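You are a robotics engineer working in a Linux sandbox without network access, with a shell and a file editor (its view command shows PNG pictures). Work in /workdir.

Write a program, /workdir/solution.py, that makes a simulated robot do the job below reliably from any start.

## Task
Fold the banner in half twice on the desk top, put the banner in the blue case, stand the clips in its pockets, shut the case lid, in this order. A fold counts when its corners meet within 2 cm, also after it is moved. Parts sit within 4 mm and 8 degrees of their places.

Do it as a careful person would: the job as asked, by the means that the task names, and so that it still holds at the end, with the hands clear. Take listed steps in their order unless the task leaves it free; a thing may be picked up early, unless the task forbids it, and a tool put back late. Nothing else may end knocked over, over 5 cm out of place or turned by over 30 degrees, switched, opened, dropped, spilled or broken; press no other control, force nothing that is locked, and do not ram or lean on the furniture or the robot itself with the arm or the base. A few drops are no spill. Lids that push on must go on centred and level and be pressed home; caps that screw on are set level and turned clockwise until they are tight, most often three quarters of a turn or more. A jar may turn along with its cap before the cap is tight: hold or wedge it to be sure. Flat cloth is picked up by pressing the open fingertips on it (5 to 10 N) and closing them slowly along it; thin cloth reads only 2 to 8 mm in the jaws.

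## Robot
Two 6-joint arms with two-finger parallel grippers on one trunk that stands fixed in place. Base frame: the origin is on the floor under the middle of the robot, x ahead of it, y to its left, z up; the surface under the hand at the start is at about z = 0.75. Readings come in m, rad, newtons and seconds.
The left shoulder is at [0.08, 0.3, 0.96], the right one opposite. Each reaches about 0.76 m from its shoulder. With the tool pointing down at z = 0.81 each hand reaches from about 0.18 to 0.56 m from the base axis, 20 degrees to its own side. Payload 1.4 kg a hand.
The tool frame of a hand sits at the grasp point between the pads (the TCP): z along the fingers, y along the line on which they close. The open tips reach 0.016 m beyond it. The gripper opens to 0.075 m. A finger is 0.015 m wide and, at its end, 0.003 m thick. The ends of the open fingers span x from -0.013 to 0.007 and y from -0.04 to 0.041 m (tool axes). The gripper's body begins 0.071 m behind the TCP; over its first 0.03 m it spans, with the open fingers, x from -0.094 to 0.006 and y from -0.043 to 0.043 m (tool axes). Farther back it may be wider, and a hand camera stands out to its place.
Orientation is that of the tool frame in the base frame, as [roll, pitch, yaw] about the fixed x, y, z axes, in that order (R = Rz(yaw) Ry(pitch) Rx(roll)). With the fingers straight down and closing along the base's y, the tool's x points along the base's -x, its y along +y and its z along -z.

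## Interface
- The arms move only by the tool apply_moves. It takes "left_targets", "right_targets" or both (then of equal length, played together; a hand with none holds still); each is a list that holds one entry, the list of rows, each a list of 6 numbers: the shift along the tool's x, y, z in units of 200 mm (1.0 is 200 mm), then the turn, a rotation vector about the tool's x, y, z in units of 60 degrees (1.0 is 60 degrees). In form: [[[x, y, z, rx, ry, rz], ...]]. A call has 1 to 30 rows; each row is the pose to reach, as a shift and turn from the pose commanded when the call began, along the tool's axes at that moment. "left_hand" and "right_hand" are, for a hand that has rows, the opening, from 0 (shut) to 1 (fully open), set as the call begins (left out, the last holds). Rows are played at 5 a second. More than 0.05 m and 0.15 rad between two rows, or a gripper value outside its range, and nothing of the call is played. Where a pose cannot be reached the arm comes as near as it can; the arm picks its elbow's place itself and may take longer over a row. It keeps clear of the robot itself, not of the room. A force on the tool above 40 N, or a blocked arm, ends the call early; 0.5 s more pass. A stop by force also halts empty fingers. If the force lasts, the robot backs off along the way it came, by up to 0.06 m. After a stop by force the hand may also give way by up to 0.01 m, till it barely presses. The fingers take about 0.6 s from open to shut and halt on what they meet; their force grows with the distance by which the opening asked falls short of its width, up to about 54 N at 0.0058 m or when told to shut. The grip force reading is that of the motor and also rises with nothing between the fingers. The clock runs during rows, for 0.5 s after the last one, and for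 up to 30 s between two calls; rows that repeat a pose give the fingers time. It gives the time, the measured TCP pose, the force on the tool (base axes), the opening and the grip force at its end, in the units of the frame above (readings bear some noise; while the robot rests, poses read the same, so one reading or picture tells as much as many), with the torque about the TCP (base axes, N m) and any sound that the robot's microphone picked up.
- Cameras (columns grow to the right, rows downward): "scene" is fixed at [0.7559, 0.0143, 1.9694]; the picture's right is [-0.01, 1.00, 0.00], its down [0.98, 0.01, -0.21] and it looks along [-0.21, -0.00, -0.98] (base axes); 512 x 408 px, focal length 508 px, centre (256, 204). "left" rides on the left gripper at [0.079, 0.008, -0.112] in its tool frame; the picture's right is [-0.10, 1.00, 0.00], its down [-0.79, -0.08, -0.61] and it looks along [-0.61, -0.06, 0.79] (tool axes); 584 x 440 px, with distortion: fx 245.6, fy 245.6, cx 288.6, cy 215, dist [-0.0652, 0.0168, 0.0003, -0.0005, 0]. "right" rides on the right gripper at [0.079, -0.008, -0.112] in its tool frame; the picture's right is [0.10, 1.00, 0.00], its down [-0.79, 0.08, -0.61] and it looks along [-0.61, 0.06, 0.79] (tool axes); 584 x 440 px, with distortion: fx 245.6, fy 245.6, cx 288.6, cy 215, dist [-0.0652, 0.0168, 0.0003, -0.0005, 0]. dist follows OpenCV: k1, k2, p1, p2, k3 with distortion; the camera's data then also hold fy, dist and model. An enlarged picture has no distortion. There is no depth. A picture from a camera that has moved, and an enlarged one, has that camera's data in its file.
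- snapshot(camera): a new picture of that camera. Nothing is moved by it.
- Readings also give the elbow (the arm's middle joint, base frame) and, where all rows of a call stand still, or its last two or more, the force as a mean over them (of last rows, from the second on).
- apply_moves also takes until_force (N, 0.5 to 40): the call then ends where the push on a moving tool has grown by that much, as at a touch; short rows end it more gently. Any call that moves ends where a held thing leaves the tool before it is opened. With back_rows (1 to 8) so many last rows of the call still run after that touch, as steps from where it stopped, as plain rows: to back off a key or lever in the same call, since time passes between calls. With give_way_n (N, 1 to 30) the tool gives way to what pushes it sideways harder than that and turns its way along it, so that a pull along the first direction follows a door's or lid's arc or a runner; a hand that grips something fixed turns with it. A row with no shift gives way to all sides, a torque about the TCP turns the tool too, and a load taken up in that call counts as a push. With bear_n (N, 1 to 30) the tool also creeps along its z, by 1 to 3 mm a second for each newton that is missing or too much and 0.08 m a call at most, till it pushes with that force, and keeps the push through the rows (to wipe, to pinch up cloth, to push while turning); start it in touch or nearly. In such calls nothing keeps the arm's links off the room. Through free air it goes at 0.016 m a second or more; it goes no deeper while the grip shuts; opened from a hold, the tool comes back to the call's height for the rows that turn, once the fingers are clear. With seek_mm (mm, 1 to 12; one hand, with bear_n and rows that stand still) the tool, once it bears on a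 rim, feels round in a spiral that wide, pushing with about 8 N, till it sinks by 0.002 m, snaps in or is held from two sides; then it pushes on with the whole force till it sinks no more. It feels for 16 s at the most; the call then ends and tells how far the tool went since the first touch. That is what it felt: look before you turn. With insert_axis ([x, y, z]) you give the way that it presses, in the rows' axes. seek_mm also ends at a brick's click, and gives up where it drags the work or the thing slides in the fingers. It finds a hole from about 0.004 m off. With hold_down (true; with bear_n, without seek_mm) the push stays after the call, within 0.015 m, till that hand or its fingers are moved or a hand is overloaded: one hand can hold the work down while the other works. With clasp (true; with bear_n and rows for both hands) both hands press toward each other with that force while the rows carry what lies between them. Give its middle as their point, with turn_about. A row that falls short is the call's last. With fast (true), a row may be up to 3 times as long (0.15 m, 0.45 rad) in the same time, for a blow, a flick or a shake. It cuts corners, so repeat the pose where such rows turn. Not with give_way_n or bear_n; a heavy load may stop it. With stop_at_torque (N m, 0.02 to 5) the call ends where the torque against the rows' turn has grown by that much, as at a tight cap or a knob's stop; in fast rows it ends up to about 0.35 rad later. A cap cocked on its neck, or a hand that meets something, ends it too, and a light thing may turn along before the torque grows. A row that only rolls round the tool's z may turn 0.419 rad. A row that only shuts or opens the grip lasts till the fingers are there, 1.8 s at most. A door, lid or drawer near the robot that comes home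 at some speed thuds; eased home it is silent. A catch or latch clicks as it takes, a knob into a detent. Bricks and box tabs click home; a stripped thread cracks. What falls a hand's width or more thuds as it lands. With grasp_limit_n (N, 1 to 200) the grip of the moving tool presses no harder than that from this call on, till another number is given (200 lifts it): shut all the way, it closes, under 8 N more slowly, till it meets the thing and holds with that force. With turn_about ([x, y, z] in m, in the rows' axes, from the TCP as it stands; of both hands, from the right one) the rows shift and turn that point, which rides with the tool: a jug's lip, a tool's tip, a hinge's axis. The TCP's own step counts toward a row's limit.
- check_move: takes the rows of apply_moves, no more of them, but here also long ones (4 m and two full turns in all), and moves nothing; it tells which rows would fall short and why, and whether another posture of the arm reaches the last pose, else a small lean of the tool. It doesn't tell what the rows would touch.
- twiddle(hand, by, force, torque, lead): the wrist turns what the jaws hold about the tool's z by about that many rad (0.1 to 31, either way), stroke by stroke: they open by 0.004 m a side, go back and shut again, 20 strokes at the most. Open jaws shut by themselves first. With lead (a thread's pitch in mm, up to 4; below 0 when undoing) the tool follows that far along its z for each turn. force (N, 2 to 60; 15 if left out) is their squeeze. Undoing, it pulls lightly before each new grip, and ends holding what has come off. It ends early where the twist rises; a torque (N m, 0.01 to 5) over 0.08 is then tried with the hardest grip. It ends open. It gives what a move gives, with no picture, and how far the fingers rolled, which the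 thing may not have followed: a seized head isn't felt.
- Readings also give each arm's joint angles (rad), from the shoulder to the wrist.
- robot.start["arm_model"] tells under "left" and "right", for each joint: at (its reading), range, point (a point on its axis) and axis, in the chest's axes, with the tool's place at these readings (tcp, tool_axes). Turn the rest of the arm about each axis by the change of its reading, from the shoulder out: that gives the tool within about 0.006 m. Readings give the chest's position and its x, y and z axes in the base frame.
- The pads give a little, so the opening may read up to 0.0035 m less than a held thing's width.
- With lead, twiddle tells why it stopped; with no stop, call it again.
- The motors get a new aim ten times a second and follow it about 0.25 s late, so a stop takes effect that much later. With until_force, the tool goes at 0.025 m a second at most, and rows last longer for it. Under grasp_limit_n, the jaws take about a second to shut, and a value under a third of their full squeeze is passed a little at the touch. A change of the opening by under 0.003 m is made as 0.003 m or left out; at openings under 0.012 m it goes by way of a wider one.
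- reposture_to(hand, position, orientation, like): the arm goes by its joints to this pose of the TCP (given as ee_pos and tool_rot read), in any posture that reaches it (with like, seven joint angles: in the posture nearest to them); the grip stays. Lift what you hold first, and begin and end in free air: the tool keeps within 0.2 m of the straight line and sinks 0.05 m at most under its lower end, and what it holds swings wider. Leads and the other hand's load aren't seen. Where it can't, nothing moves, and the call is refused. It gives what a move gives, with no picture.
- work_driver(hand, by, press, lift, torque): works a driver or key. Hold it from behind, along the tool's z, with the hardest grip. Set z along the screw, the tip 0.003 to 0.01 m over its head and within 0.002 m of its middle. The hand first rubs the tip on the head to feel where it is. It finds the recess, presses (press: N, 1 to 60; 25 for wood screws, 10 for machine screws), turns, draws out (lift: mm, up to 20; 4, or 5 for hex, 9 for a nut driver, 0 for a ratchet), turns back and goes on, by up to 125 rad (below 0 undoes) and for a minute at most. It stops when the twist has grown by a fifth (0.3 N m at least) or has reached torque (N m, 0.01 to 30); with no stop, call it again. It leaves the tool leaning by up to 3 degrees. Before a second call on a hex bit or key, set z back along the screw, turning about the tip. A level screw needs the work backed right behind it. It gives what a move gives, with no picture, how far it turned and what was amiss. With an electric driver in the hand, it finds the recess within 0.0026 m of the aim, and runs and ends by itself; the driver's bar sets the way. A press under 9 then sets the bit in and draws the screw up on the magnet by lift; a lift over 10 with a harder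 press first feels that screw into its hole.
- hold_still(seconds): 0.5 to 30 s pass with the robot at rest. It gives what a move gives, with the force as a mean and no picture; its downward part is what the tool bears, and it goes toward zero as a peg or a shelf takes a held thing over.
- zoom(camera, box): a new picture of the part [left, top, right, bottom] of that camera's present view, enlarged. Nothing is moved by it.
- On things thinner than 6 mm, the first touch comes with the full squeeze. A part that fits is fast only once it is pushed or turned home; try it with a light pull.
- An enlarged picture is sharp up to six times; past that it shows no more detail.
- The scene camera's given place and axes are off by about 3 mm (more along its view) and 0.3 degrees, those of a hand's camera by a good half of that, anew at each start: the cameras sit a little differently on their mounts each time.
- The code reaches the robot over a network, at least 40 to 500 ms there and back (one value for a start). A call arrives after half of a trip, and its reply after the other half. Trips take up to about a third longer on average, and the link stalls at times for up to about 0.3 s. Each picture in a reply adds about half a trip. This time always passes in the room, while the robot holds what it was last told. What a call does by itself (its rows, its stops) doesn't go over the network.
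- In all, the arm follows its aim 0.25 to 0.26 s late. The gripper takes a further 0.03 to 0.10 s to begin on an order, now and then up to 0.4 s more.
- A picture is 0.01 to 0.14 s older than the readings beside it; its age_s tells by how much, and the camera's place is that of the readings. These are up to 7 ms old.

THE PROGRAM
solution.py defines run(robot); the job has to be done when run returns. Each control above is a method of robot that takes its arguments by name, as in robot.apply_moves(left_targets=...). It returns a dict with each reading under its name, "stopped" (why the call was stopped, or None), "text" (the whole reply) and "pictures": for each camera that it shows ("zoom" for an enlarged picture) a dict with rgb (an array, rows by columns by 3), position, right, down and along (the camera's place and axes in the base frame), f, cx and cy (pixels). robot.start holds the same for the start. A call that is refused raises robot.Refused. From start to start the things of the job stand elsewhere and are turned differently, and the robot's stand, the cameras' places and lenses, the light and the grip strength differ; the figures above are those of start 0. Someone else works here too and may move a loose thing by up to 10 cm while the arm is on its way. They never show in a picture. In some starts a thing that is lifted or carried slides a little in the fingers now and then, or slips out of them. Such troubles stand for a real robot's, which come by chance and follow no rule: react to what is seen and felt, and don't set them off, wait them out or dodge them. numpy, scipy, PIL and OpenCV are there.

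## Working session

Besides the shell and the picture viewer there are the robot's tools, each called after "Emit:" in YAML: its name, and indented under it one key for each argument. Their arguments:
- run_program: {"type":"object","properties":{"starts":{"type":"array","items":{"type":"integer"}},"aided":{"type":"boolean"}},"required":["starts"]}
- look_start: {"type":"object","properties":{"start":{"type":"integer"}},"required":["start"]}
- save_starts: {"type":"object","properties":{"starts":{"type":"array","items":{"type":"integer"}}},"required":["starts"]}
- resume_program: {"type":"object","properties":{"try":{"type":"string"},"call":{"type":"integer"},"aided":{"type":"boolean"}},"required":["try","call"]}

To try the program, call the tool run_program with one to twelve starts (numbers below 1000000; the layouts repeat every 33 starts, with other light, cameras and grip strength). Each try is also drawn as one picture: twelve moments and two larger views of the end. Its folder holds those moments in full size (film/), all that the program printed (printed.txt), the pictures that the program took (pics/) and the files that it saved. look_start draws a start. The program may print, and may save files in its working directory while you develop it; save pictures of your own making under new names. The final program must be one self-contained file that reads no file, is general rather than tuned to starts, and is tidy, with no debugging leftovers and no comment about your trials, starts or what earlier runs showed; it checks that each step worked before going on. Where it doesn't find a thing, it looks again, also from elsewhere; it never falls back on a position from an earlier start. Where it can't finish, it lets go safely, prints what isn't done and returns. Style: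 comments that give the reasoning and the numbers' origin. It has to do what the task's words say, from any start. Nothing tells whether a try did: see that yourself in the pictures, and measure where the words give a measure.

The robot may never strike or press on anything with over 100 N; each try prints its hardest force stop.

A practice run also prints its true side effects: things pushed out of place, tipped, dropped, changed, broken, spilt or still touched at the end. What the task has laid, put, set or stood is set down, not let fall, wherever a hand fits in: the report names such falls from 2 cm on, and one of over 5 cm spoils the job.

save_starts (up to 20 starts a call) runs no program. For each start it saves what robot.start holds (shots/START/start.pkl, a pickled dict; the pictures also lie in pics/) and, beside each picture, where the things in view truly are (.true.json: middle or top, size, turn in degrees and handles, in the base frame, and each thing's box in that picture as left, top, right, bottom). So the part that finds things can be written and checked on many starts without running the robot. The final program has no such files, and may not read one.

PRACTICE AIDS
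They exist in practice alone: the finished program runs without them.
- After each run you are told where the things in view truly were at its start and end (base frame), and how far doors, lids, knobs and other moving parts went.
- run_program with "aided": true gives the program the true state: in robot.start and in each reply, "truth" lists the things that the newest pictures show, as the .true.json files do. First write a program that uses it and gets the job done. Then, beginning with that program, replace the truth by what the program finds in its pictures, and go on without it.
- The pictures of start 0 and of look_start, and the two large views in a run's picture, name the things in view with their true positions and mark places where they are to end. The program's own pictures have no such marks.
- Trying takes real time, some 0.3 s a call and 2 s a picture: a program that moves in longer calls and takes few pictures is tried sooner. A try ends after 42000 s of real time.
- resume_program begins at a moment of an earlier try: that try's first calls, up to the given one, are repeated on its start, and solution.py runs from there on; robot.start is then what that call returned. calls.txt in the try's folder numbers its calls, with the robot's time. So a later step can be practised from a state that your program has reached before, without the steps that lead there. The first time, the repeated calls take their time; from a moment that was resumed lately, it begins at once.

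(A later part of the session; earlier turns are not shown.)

```bash
cd /workdir; awk -F'[][|]' '$2>417' runs/053_start102/log.txt | sed -E 's/\|[0-9]+\]/]/' | cut -c1-420 | head -60
```

```text
[417.8] sheet [357,135] 0.04 w 423 d [148,148,149,149,145] ext [152,421] corners [('4', 91), ('7', 89)] A 0.061
[417.8] FOLD1 true 9 True top-bottom l,r ['[-5,4,1]', '[-7,6,0]'] [[-1,208,2],[4,204,1],[7,-211,1],[1,-205,1]]
[417.8] checkpoint fold1_265 265
[434.9] pleat l [504,140] yaw 2 tilt 0.0 [60,36]  press -3,4,3 shut -6,4,3 risen -0,1,3 nipped -0,1,3 gap 0.0022 
[439.5] STOP row 9 (left hand): the arm was blocked ([0.1625, 0.4801, 1.0021], [-1.9, -3.6, -2.7], [-1.0, -0.02, 0.0, 1.77, 1.46, 1.61, -0.09], 9, [1.72, 1.74, -0.79, 0.1, 0.08, -0.82])
[442.8] STOP row 1 (left hand): the arm was blocked ([0.1697, 0.4883, 0.9979], [-1.6, -1.9, -2.2], [-1.0, 0.04, 0.0, 1.74, 1.46, 1.61, -0.09], 1, [-0.04, -0.03, -0.01, 0.01, 0.04, -0.0])
[446.1] sheet [370,139] 0.05 w 404 d [149,148,149,150,148] ext [154,401] corners [('3', 91), ('8', 88)] A 0.058
[446.1]   keel rid0 [[-2,198,2],[1,195,1],[7,-200,1],[1,-194,2]] [0, 0] seen [22,20]
[462.4] pleat l [366,139] yaw 3 tilt 0.0 [48,14]  press 4,0,2 shut 6,-0,2 risen -0,0,1 nipped 1,0,1 gap 0.0026 
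[468.8] sheet [357,130] 0.07 w 372 d [149,148,146,148,148] ext [154,381] corners [('3', 91), ('12', 85)] A 0.055
[468.8]   keel rid1 [[-1,184,2],[3,180,1],[10,-186,1],[1,-173,2]] [0, 0] seen [29,51]
[475.1]    hover r [2,1,2]
[483.4]    risen 13 [-1,1,0]
[488.7]    shut [1,0,1] 0.0022
[488.7]   keel right [[-22,164,2],[-17,162,1],[6,-191,1],[-4,-179,2]] [0.0396, 0.0022]
[488.7] TEXT 324 left hand out of reach, approached as far as the arm can: row 8 (row 8: the arm would meet the other arm; short by 0.018 m and 0.035 rad)
[491.8] TEXT 325 left hand out of reach, approached as far as the arm can: row 1 (row 1: the arm would meet the other arm; short by 0.007 m and 0.017 rad)
[492.8]   keel left [[-22,164,2],[-17,162,1],[6,-191,1],[-4,-179,2]] [0.0396, 0.0022]
[494.0] TEXT 328 left hand out of reach, approached as far as the arm can: row 1 (row 1: the arm would meet the other arm; short by 0.004 m and 0.017 rad)
[495.0]   keel left [[-22,164,2],[-17,162,1],[6,-191,1],[-4,-179,2]] [0.0396, 0.0022]
[496.5] TEXT 331 left hand out of reach, approached as far as the arm can: row 1 (row 1: the arm would meet the other arm; short by 0.016 m and 0.035 rad)
[497.6] TEXT 332 left hand out of reach, approached as far as the arm can: row 1 (row 1: the arm would meet the other arm; short by 0.018 m and 0.035 rad)
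[498.5] TEXT 333 left hand out of reach, approached as far as the arm can: row 1 (row 1: the arm would meet the other arm; short by 0.017 m and 0.035 rad)
[499.5] TEXT 334 left hand out of reach, approached as far as the arm can: row 1 (row 1: the arm would meet the other arm; short by 0.016 m and 0.035 rad)
[500.4] TEXT 335 right hand out of reach, approached as far as the arm can: row 1 (row 1: the arm would meet the other arm; short by 0.048 m and 0.017 rad)
[501.3] TEXT 336 right hand out of reach, approached as far as the arm can: row 1 (row 1: the arm would meet the other arm; short by 0.048 m and 0.035 rad)
[502.3] TEXT 337 left hand out of reach, approached as far as the arm can: row 1 (row 1: the arm would meet the other arm; short by 0.016 m and 0.035 rad)
[503.2] TEXT 338 left hand out of reach, approached as far as the arm can: row 1 (row 1: the arm would meet the other arm; short by 0.017 m and 0.035 rad)
[504.2] TEXT 339 right hand out of reach, approached as far as the arm can: row 1 (row 1: the arm would meet the other arm; short by 0.049 m and 0.017 rad)
[505.2] TEXT 340 right hand out of reach, approached as far as the arm can: row 1 (row 1: the arm would meet the other arm; short by 0.052 m and 0.017 rad)
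[506.1] TEXT 341 left hand out of reach, approached as far as the arm can: row 1 (row 1: the arm would meet the other arm; short by 0.016 m and 0.035 rad)
[508.1] TEXT 343 left hand out of reach, approached as far as the arm can: row 1 (row 1: the arm would meet the other arm; short by 0.006 m and 0.017 rad)
[509.0] TEXT 344 left hand out of reach, approached as far as the arm can: row 1 (row 1: the arm would meet the other arm; short by 0.007 m and 0.017 rad)
[509.9] TEXT 345 right hand out of reach, approached as far as the arm can: row 1 (row 1: the arm would meet the other arm; short by 0.048 m and 0.017 rad)
[510.9] TEXT 346 right hand out of reach, approached as far as the arm can: row 1 (row 1: the arm would meet the other arm; short by 0.047 m and 0.017 rad)
[511.8] STOP row 10 (left hand): the arm was blocked ([0.1638, 0.4808, 0.9939], [-2.3, -3.0, -2.5], [-1.02, -0.02, 0.0, 1.81, 1.42, 1.57, -0.12], 10, [1.84, 1.29, -1.24, -0.28, -0.21, -0.82])
[515.2] STOP row 1 (left hand): the arm was blocked ([0.1717, 0.4881, 0.9965], [-0.6, -2.1, -3.6], [-0.99, 0.05, 0.0, 1.73, 1.45, 1.6, -0.09], 1, [-0.03, -0.01, -0.05, -0.04, 0.05, -0.01])
```

```bash
cd /workdir; for s in 115 101 105 119 111 112 99 103 108 121; do echo "== $s"; awk '/FOLD1 true/{on=1} /ROUND|UNFOLD|FOLD2/{on=0} on' runs/053_start$s/log.txt | grep -E "pleat l|keel rid|  shut " | sed -E "s/^\[([0-9]+)[^]]*\] +/\1 /; s/pleat l //; s/keel rid[01].*seen/   seen/; s/yaw [-0-9]+ tilt //; s/ risen [-0-9,]+//; s/press/p/; s/shut/s/; s/nipped/n/" | tr '\n' '|' | sed -E 's/\|[0-9]+ +seen/ seen/g; s/\|[0-9]+ s \[[-0-9,]+\]/ T/g' | tr '|' '\n'; done | cut -c1-130
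```

```text
== 115
401 [507,-33] 0.5 [60,36]  p 1,3,6 s -3,5,5 n -0,-1,-3 gap 0.0 
408 [507,-33] 0.5 [60,36]  n -1,1,-1 gap 0.0 
452 [522,-48] 0.5 [60,36]  p 5,-4,6 s 9,-8,5 n -1,2,-3 gap 0.0 
455 [522,-48] 0.5 [60,36]  n -0,-0,-0 gap 0.0 
495 [533,-54] 0.6 [60,36]  p 1,-7,7 s 2,-8,6 n 1,0,-0 gap 0.0 
502 [533,-54] 0.6 [60,36]  n -0,3,1 gap 0.0 
1011 [507,-31] 0.5 [60,36]  p 1,2,5 s -2,6,5 n 1,0,-4 gap 0.0 
1021 [507,-31] 0.5 [60,36]  n -1,1,-0 gap 0.0 
1065 [523,-35] 0.5 [60,36]  p 2,4,6 s -1,5,5 n 1,-2,-4 gap 0.0 
1073 [523,-35] 0.5 [60,36]  n -1,1,-1 gap 0.0 
1115 [532,-42] 0.5 [60,36]  p 3,-4,6 s 7,-6,5 n -3,-2,1 gap 0.0 
1120 [532,-42] 0.5 [60,36]  n 1,-1,0 gap 0.0 
== 101
273 [499,160] 0.0 [60,36]  p -2,1,2 s -5,1,1 n -0,1,4 gap 0.0018  seen [40,21]
292 [351,162] 0.0 [47,13]  p 4,2,1 s 4,2,1 n 1,-1,1 gap 0.0122 
323 [509,165] 0.0 [60,36]  p 3,0,1 s 3,-0,1 n 0,0,-2 gap 0.0025  seen [30,34]
344 [370,165] 0.0 [38,4]  p -3,-0,1 s -4,-0,1 n -1,-1,-0 gap 0.0126 
375 [522,173] 0.0 [60,36]  p -2,6,2 s -5,6,2 n 3,6,6 gap 0.0022  seen [36,3]
399 [365,179] 0.0 [65,31]  p 2,-0,1 s 6,-0,1 n 1,-0,-1 gap 0.0122 
== 105
304 [495,153] 0.0 [60,36]  p 2,-0,-1 s 5,-0,-1 n -0,-1,-1 gap 0.0024  seen [30,26]
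328 [354,153] 0.0 [42,8]  p -2,-1,-1 s -3,-1,-1 n 0,-0,0 gap 0.0032  seen [34,38] T 0.0027 T 0.0019
937 [500,160] 0.0 [60,36]  p 1,-0,-1 s 5,-1,-1 n -1,2,-1 gap 0.0022  seen [28,36]
960 [363,162] 0.0 [38,4]  p -4,4,-0 s -6,4,-0 n 1,-0,1 gap 0.0 
966 [363,162] 0.0 [38,4]  n -0,-0,1 gap 0.0 
999 [516,171] 0.0 [60,36]  p -3,2,-1 s -4,2,-1 n -0,-0,-0 gap 0.0022  seen [28,33]
1022 [376,178] 0.0 [38,4]  p -2,-2,-1 s -4,-2,-1 n -1,0,-0 gap 0.0 
1028 [376,178] 0.0 [38,4]  n -1,0,0 gap 0.0 
1064 [526,186] 0.0 [60,36]  p -2,-2,-1 s -4,-1,-1 n -2,-5,-2 gap 0.0024  seen [27,32]
1088 [387,197] 0.0 [38,4]  p -3,-1,-0 s -5,-1,-0 n -0,2,1 gap 0.0 
1095 [387,197] 0.0 [38,4]  n 0,2,1 gap 0.0019 
== 119
372 [506,180] 0.0 [60,36]  p 2,1,-1 s 6,1,-1 n -0,-3,3 gap 0.0021  seen [23,32]
391 [367,180] 0.0 [38,4]  p -4,-5,-1 s -4,-5,-1 n 2,3,1 gap 0.0029  seen [27,41] T 0.0029 T 0.0021
931 [504,182] 0.0 [60,36]  p 2,2,-1 s 6,1,-1 n -1,-4,4 gap 0.0021  seen [31,21]
950 [358,185] 0.0 [47,13]  p 4,1,-1 s 5,1,-1 n 0,-1,-0 gap 0.0018 
981 [516,191] 0.0 [60,36]  p 1,0,-1 s 2,0,-1 n 1,-2,5 gap 0.0021  seen [41,26]
999 [379,190] 0.0 [42,8]  p -2,-0,-1 s -2,-0,-1 n -1,0,0 gap 0.012 
1027 [531,185] 0.0 [60,36]  p 2,-0,-1 s 4,-1,-1 n 1,-1,2 gap 0.0021  seen [24,23]
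1050 [390,193] 0.0 [45,11]  p 3,2,-1 s 4,1,-1 n 0,1,-0 gap 0.013 
== 111
402 [497,158] 0.0 [60,36]  p 4,2,-1 s 7,2,-1 n -1,-3,1 gap 0.0023  seen [31,34]
433 [357,160] 0.0 [38,4]  p 4,5,-2 s 4,5,-2 n 1,-4,0 gap 0.0034  seen [34,38] T 0.0032 T 0.0023
906 [500,159] 0.0 [60,36]  p 4,-0,-1 s 7,-1,-2 n -1,3,1 gap 0.0021  seen [41,24]
929 [364,159] 0.0 [44,10]  p -1,0,-2 s -3,-0,-2 n 2,3,1 gap 0.0021 
966 [516,174] 0.0 [56,32]  p 0,1,-2 s -3,2,-2 n 0,2,1 gap 0.0021  seen [38,36]
989 [379,171] 0.0 [38,4]  p 4,-0,-2 s 5,-0,-2 n -0,-2,2 gap 0.0036  seen [39,42] T 0.0027 T 0.0019
== 112
1268 [495,244] 0.0 [60,36]  p -1,1,1 s -7,1,1 n -0,-2,0 gap 0.0024  seen [29,17]
1292 [363,252] 0.0 [51,17]  p 2,1,1 s 6,1,1 n -1,-4,1 gap 0.002 
== 99
316 [494,109] 0.0 [60,36]  p -2,2,1 s -6,2,0 n 3,3,3 gap 0.002  seen [27,31]
346 [354,108] 0.0 [38,4]  p 0,2,0 s 1,2,0 n 0,-2,0 gap 0.0036  seen [28,38] T 0.0033 T 0.0023
903 [494,112] 0.0 [60,36]  p -0,-3,1 s -4,-2,0 n 0,1,2 gap 0.0023  seen [33,34]
932 [353,108] 0.0 [38,4]  p 3,-2,0 s 4,-2,0 n 2,1,-1 gap 0.0036  seen [34,42] T 0.0116
994 [511,116] 0.0 [60,36]  p -2,7,1 s -4,8,0 n -1,-4,-4 gap 0.0023  seen [22,26]
1023 [378,121] 0.0 [42,8]  p 2,1,0 s 3,1,0 n 0,-2,0 gap 0.0033  seen [22,35] T 0.0122
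1085 [525,118] 0.1 [60,36]  p -2,0,1 s -5,3,1 n 0,-2,-2 gap 0.0026  seen [51,31]
1115 [393,129] 0.0 [38,4]  p 4,0,0 s 4,0,0 n -0,0,1 gap 0.0116 
== 103
695 [499,17] 0.1 [60,36]  p -1,1,0 s -6,2,-0 n -2,-3,-5 gap 0.0025  seen [23,23]
719 [358,19] 0.0 [45,11]  p 1,-0,0 s 3,-0,-0 n -2,-2,2 gap 0.0034  seen [26,42] T 0.0028 T 0.0022
== 108
289 [504,135] 0.0 [60,36]  p 1,-1,-1 s 5,-1,-2 n -0,1,-1 gap 0.0021  seen [25,35]
315 [368,135] 0.0 [38,4]  p -2,-2,-1 s -3,-1,-1 n 1,-1,1 gap 0.0034  seen [28,36] T 0.0029 T 0.0027
735 [503,138] 0.0 [60,36]  p 2,-1,-1 s 5,-1,-2 n 1,1,-1 gap 0.0023  seen [30,33]
761 [364,140] 0.0 [38,4]  p 3,2,-1 s 4,1,-2 n -1,-2,1 gap 0.0034  seen [34,38] T 0.0032 T 0.0025
== 121
606 [500,174] 0.0 [60,36]  p 4,-2,0 s 9,-3,0 n -0,3,-2 gap 0.0021  seen [31,35]
638 [362,179] 0.0 [38,4]  p -2,-2,-0 s -3,-2,-1 n -1,1,-0 gap 0.0034  seen [34,37] T 0.0032 T 0.0021
```

```bash
cd /workdir; for s in 105 119 99 111 108 115; do echo "== $s"; grep -E -B1 "checkpoint flat" runs/053_start$s/log.txt | grep TRUE | sed -E 's/\|[0-9]+\]/]/'; done; grep -E "FOLD1" runs/053_start111/log.txt | cut -c1-200
```

```text
== 105
== 119
== 99
== 111
== 108
== 115
[387.2|2549] FOLD1 true 5 True top-bottom l,r ['[2,3,0]', '[-4,-2,1]'] [[0,206,4],[-2,203,4],[-1,-209,2],[3,-206,1]]
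[891.4|6453] FOLD1 true 74 True top-bottom l,r ['[-1,-3,4]', '[49,55,0]'] [[-1,205,1],[-2,202,5],[1,-207,1],[49,-152,1]]
[950.8|6848] FOLD1 true 75 True top-bottom l,r ['[0,2,5]', '[55,51,0]'] [[-2,199,1],[-2,201,6],[1,-208,1],[56,-157,1]]
```

```bash
cd /workdir; cat dev/cl.py | head -20; python3 dev/cl.py 053 6 250 105:950:968 119:940:952 119:990:1000 99:920:965 101:280:294; ls runs/053_start105/ | head -80 | tr '\n' ' ' | cut -c1-600
```

```text
# cl.py RUN cols W start:from:to[:substr] ...  hand close-ups
import sys,glob,cv2,numpy as np,os
R,cols,W=sys.argv[1],int(sys.argv[2]),int(sys.argv[3]); ims=[]
for spec in sys.argv[4:]:
    s,a,b,*k=spec.split(':')
    for f in sorted(glob.glob(f'/workdir/runs/{R}_start{s}/close_*')):
        n=os.path.basename(f)[6:-4]
        if float(a)<=float(n.split('_')[0])<=float(b) and (not k or any(x in n for x in k[0].split(','))):
            i=cv2.imread(f); i=cv2.resize(i,(W,W*3//4),interpolation=cv2.INTER_AREA); cv2.putText(i,s+' '+n,(3,i.shape[0]-5),0,.45,(0,255,255),1); ims.append(i)
ims+=[ims[0]*0]*(-len(ims)%cols)
cv2.imwrite('/workdir/v/a.png',np.vstack([np.hstack(ims[k:k+cols]) for k in range(0,len(ims),cols)])); print(len(ims))
30
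calls.txt ck_flat_153.pkl ck_flat_560.pkl ck_fold1_177.pkl ck_fold1_584.pkl ck_fold1_630.pkl ck_fold1_674.pkl ck_fold1_725.pkl close_0265.8_l_risen.jpg close_0265.8_r_risen.jpg close_0315.7_l_hover.jpg close_0319.1_l_press.jpg close_0321.7_l_shut.jpg close_0325.3_l_risen.jpg close_0328.4_l_nipped.jpg close_0341.3_r_h.jpg close_0349.5_r_h.jpg close_0354.8_r_h.jpg close_0359.1_l_h.jpg close_0368.3_l_h.jpg close_0373.1_l_h.jpg close_0415.4_r_h.jpg close_0899.1_l_risen.jpg close_0899.1_r_risen.jpg close_0948.2_l_hover.jpg close_0951.8_l_press.jpg close_0954.8_l_shut.jpg close_0958.3_l_risen.jpg cl
```

View /workdir/v/a.png

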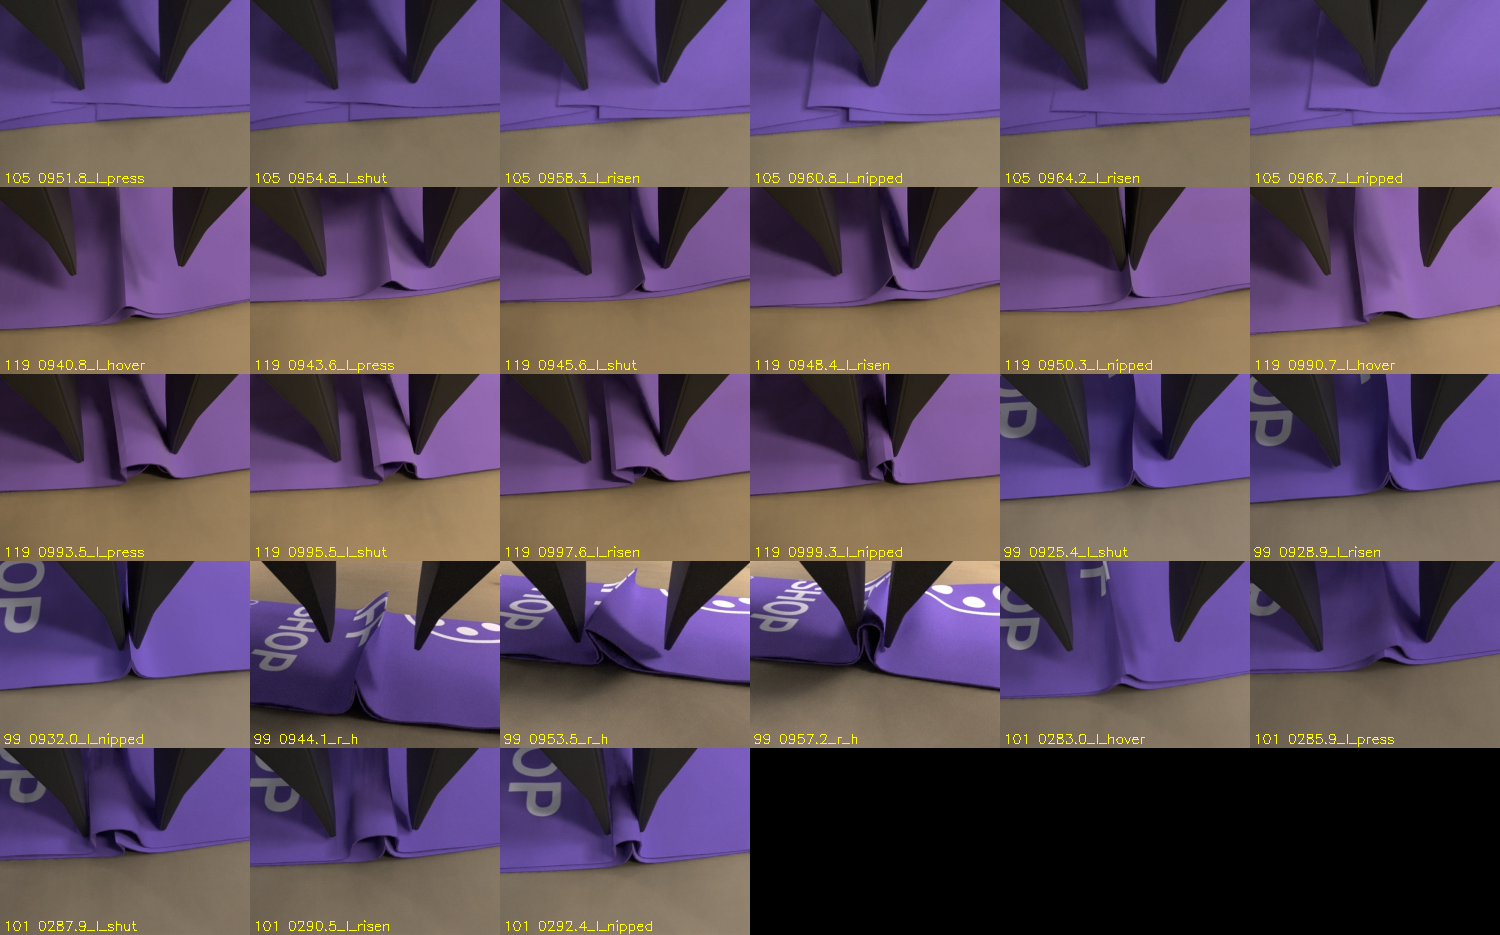

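```bash
cd /workdir; for s in 105 119 99 111 108 115; do echo "== $s"; grep -E "TRUE|checkpoint flat" runs/053_start$s/log.txt | grep -B1 "checkpoint flat" | grep TRUE | sed -E 's/\|[0-9]+\]/]/'; done
```

```text
== 105
[244.9]   TRUE 0:[-2,203,15] 3:[-2,-205,1] 1:[180,199,2] 2:[205,-210,1]
[877.5]   TRUE 0:[-2,205,1] 3:[-1,-205,1] 1:[221,202,2] 2:[221,-211,2]
== 119
[319.5]   TRUE 0:[-2,206,1] 3:[2,-202,10] 1:[223,196,16] 2:[220,-209,2]
[876.0]   TRUE 0:[-3,206,1] 3:[1,-206,10] 1:[210,194,10] 2:[186,-208,9]
== 99
[256.0]   TRUE 1:[2,202,1] 2:[1,-208,1] 0:[207,214,1] 3:[184,-197,2]
[841.4]   TRUE 1:[-2,208,1] 2:[-4,-208,1] 0:[222,206,7] 3:[222,-204,12]
== 111
[340.8]   TRUE 1:[-2,203,3] 2:[-3,-209,1] 0:[220,205,4] 3:[219,-204,2]
[843.8]   TRUE 1:[-3,203,4] 2:[-1,-208,1] 0:[220,205,2] 3:[215,-204,7]
== 108
[237.8]   TRUE 1:[-5,204,1] 2:[-2,-206,1] 0:[223,203,29] 3:[220,-202,2]
[675.9]   TRUE 1:[-4,208,1] 2:[-3,-206,1] 0:[216,215,12] 3:[217,-197,2]
== 115
[331.7]   TRUE 1:[-4,202,1] 2:[-1,-203,18] 0:[217,205,3] 3:[217,-204,4]
[943.3]   TRUE 1:[-2,208,1] 2:[-3,-205,1] 0:[221,209,6] 3:[227,-197,19]
```

```bash
cd /workdir; ls; ls src dev | head -100; wc -l src/*; cat dev/b.sh
```

```text
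__pycache__
dev
old
pics
rig
runs
shots
solution.py
src
src_v1
src_v10
src_v11
src_v12
src_v13
src_v14
src_v15
src_v16
src_v2
src_v3
src_v4
src_v5
src_v6
src_v7
src_v8
src_v9
start0
v
dev:
am.py
b.sh
base0.py
c1.py
c2.py
c3.py
c4.py
c5.py
c6.py
cl.py
cm.py
cm2.py
cm3.py
colstat.py
dbg.py
e1.py
e10.py
e11.py
e12.py
e13.py
e14.py
e15.py
e16.py
e17.py
e18.py
e19.py
e2.py
e20.py
e21.py
e22.py
e23.py
e24.py
e25.tpl
e26.py
e27.py
e27.tpl
e28.py
e29.py
e3.py
e4.py
e5.py
e6.py
e7.py
e8.py
e9.py
evar.py
f1.py
face.py
feas1.py
feas2.py
gath.py
heaps.py
hp.py
k1.py
k10.py
k11.py
k12.py
k13.py
k2.py
k3.py
k4.py
k5.py
k6.py
k7.py
k8.py
k9.py
kfit.py
last.sh
lean.py
lib.py
mock.py
p.sh
patch16.py
patch17.py
patch18.py
patch19.py
pics.sh
plans.py
poseerr.py
pp.py
ps.py
q1.py
q2.py
r.sh
seq.sh
sheet.py
shots.py
slide.py
t1.py
t10.py
t11.py
t12.py
t2.py
t3.py
t4.py
t5.py
t6.py
t7.py
t8.py
   412 src/10_motion.py
   109 src/20_pictures.py
   132 src/25_fitting.py
    72 src/27_models.py
   193 src/30_bannerview.py
    89 src/35_clipview.py
   178 src/40_eyes.py
   122 src/45_calibration.py
    98 src/48_crew.py
   338 src/50_cloth.py
   317 src/55_spread.py
   292 src/60_fold.py
    96 src/65_stow.py
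   283 src/70_clips.py
   106 src/80_lid.py
    31 src/90_run.py
  2868 total
#!/bin/bash
cd /workdir; cat src/*.py dev/dbg.py dev/$1.py > solution.py; python3 -m py_compile solution.py && echo built
```

```bash
cd /workdir; cat src/48_crew.py
```

```text
# ---------------------------------------------------------------------------------------------
# Getting about
# ---------------------------------------------------------------------------------------------

TRAVEL_HEIGHT = 0.14  # of the TCP, clear of the case's walls, the clips and the crumpled banner


def raised(pose, by):
    return pose[0] + UP * by, pose[1]


class Crew:
    """Arms and eyes together: what every step of the job builds on."""

    def __init__(self, arms, eyes):
        self.arms, self.eyes = arms, eyes

    @property
    def case(self):
        return self.eyes.case

    @property
    def edge(self):
        """The desk's near edge, which the case stands a little way behind."""
        return self.eyes.first_case.place[0] - 0.175

    def route(self, hand, goal, height, pace):
        """Rows to a goal: up, round and down, drawn back toward the robot as far as the open lid requires."""
        start = self.arms.aim[hand]

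        def aloft(pose, back):
            point = np.append(pose[0][:2], max(pose[0][2], DESK_Z + height))
            if back == 0:
                return within_reach(hand, (point, pose[1]), ELBOW_BENT)
            out = point[:2] - ARM_ROOT[hand]
            point[:2] -= unit(out) * np.clip(norm(out) - 0.28, 0, back)
            return upright(hand, point, yaw_of(pose[1]))

        def leg(a, b, speed, between=blend):
            count = int(np.ceil(stride(a, b) / (ROW_TIME * min(speed, pace)) - 0.01))
            return [within_reach(hand, between(a, b, step / count)) for step in range(1, count + 1)]

        best, most = None, -np.inf
        enough = min(0.035, *(self.case.clearance(hand, pose, walls=False) - 0.003 for pose in (start, goal)))
        for back in (0, 0.06, 0.12, 0.2, 0.3):
            corners = [start, aloft(start, 0), aloft(start, back), aloft(goal, back), aloft(goal, 0), goal]
            # The arm trails its rows and so cuts corners, which matters most on the way up and down.
            rows = leg(*corners[0:2], 0.22) + leg(*corners[1:3], 0.3)
            rows += leg(*corners[2:4], 0.42, lambda a, b, share: swung(hand, a, b, share))
            rows += leg(*corners[3:5], 0.3) + leg(*corners[4:6], 0.18) + [within_reach(hand, goal)]
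            room = min(self.case.clearance(hand, pose, walls=False) for pose in rows)
            if room > most:
                best, most = rows, room
            if room >= enough:
                break
        if most < 0.015: log('TIGHT ROUTE', hand, round(most, 3), round(enough, 3))
        return best

    def travel(self, goals, gaps=None, height=TRAVEL_HEIGHT, wait=0, pace=0.5):
        rows = {hand: self.route(hand, goal, height, pace) for hand, goal in goals.items()}
        return self.arms.play(self.in_turn(rows) if len(rows) == 2 else rows, gaps, wait)

    def in_turn(self, rows):
        """Both hands' rows, with one hand setting off later if the arms would otherwise meet on the way."""
        def room(rows):
            count = max(map(len, rows.values()))
            return min(between_arms({hand: poses[min(k, len(poses) - 1)] for hand, poses in rows.items()}) for k in range(count))

        orders = [{**rows, hand: [self.arms.aim[hand]] * delay + rows[hand]} for delay in (0, 3, 6, 12, 24) for hand in HANDS]
        return max(orders, key=lambda order: round(min(room(order), ARM_ROOM + 0.01), 2))

    def park(self, hands=HANDS):
        """Draw the hands back; should that be stopped, they go one by one."""
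        for group in [hands] + [[hand] for hand in 2 * tuple(hands)]:
            away = {hand: PARKED[hand] for hand in group if stride(self.arms.aim[hand], PARKED[hand]) > 0.01}
            if away:
                self.travel(away)
        for hand in hands:
            if stride(self.arms.aim[hand], PARKED[hand]) > 0.01:
                raise Trouble(f"the {hand} arm is blocked")
            self.arms.regain(hand)

    def other_views(self):
        """Pictures of the desk from the hands, for what the scene camera doesn't show. They start and end parked."""
        for hand, ys in (("left", (0.55, 0.25)), ("right", (-0.4, -0.1))):
            for y in ys:
                self.arms.go(hand, looking_pose(hand, at([0.25, y], 0.28), at([0.48, y], 0)), speed=0.3, wait=1)
                camera = self.eyes.from_hand(hand)
                self.arms.go(hand, PARKED[hand], speed=0.3)
                yield camera

    def locate_case(self):
        """Find the case: where it was, else anywhere, else with the hands' cameras."""
        eyes = self.eyes
        if self.case and eyes.check_case(self.case):
            return
        if not (eyes.find_case(eyes.scene()) or any(map(eyes.find_case, self.other_views()))):
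            raise Trouble("the open case is not to be seen")
```

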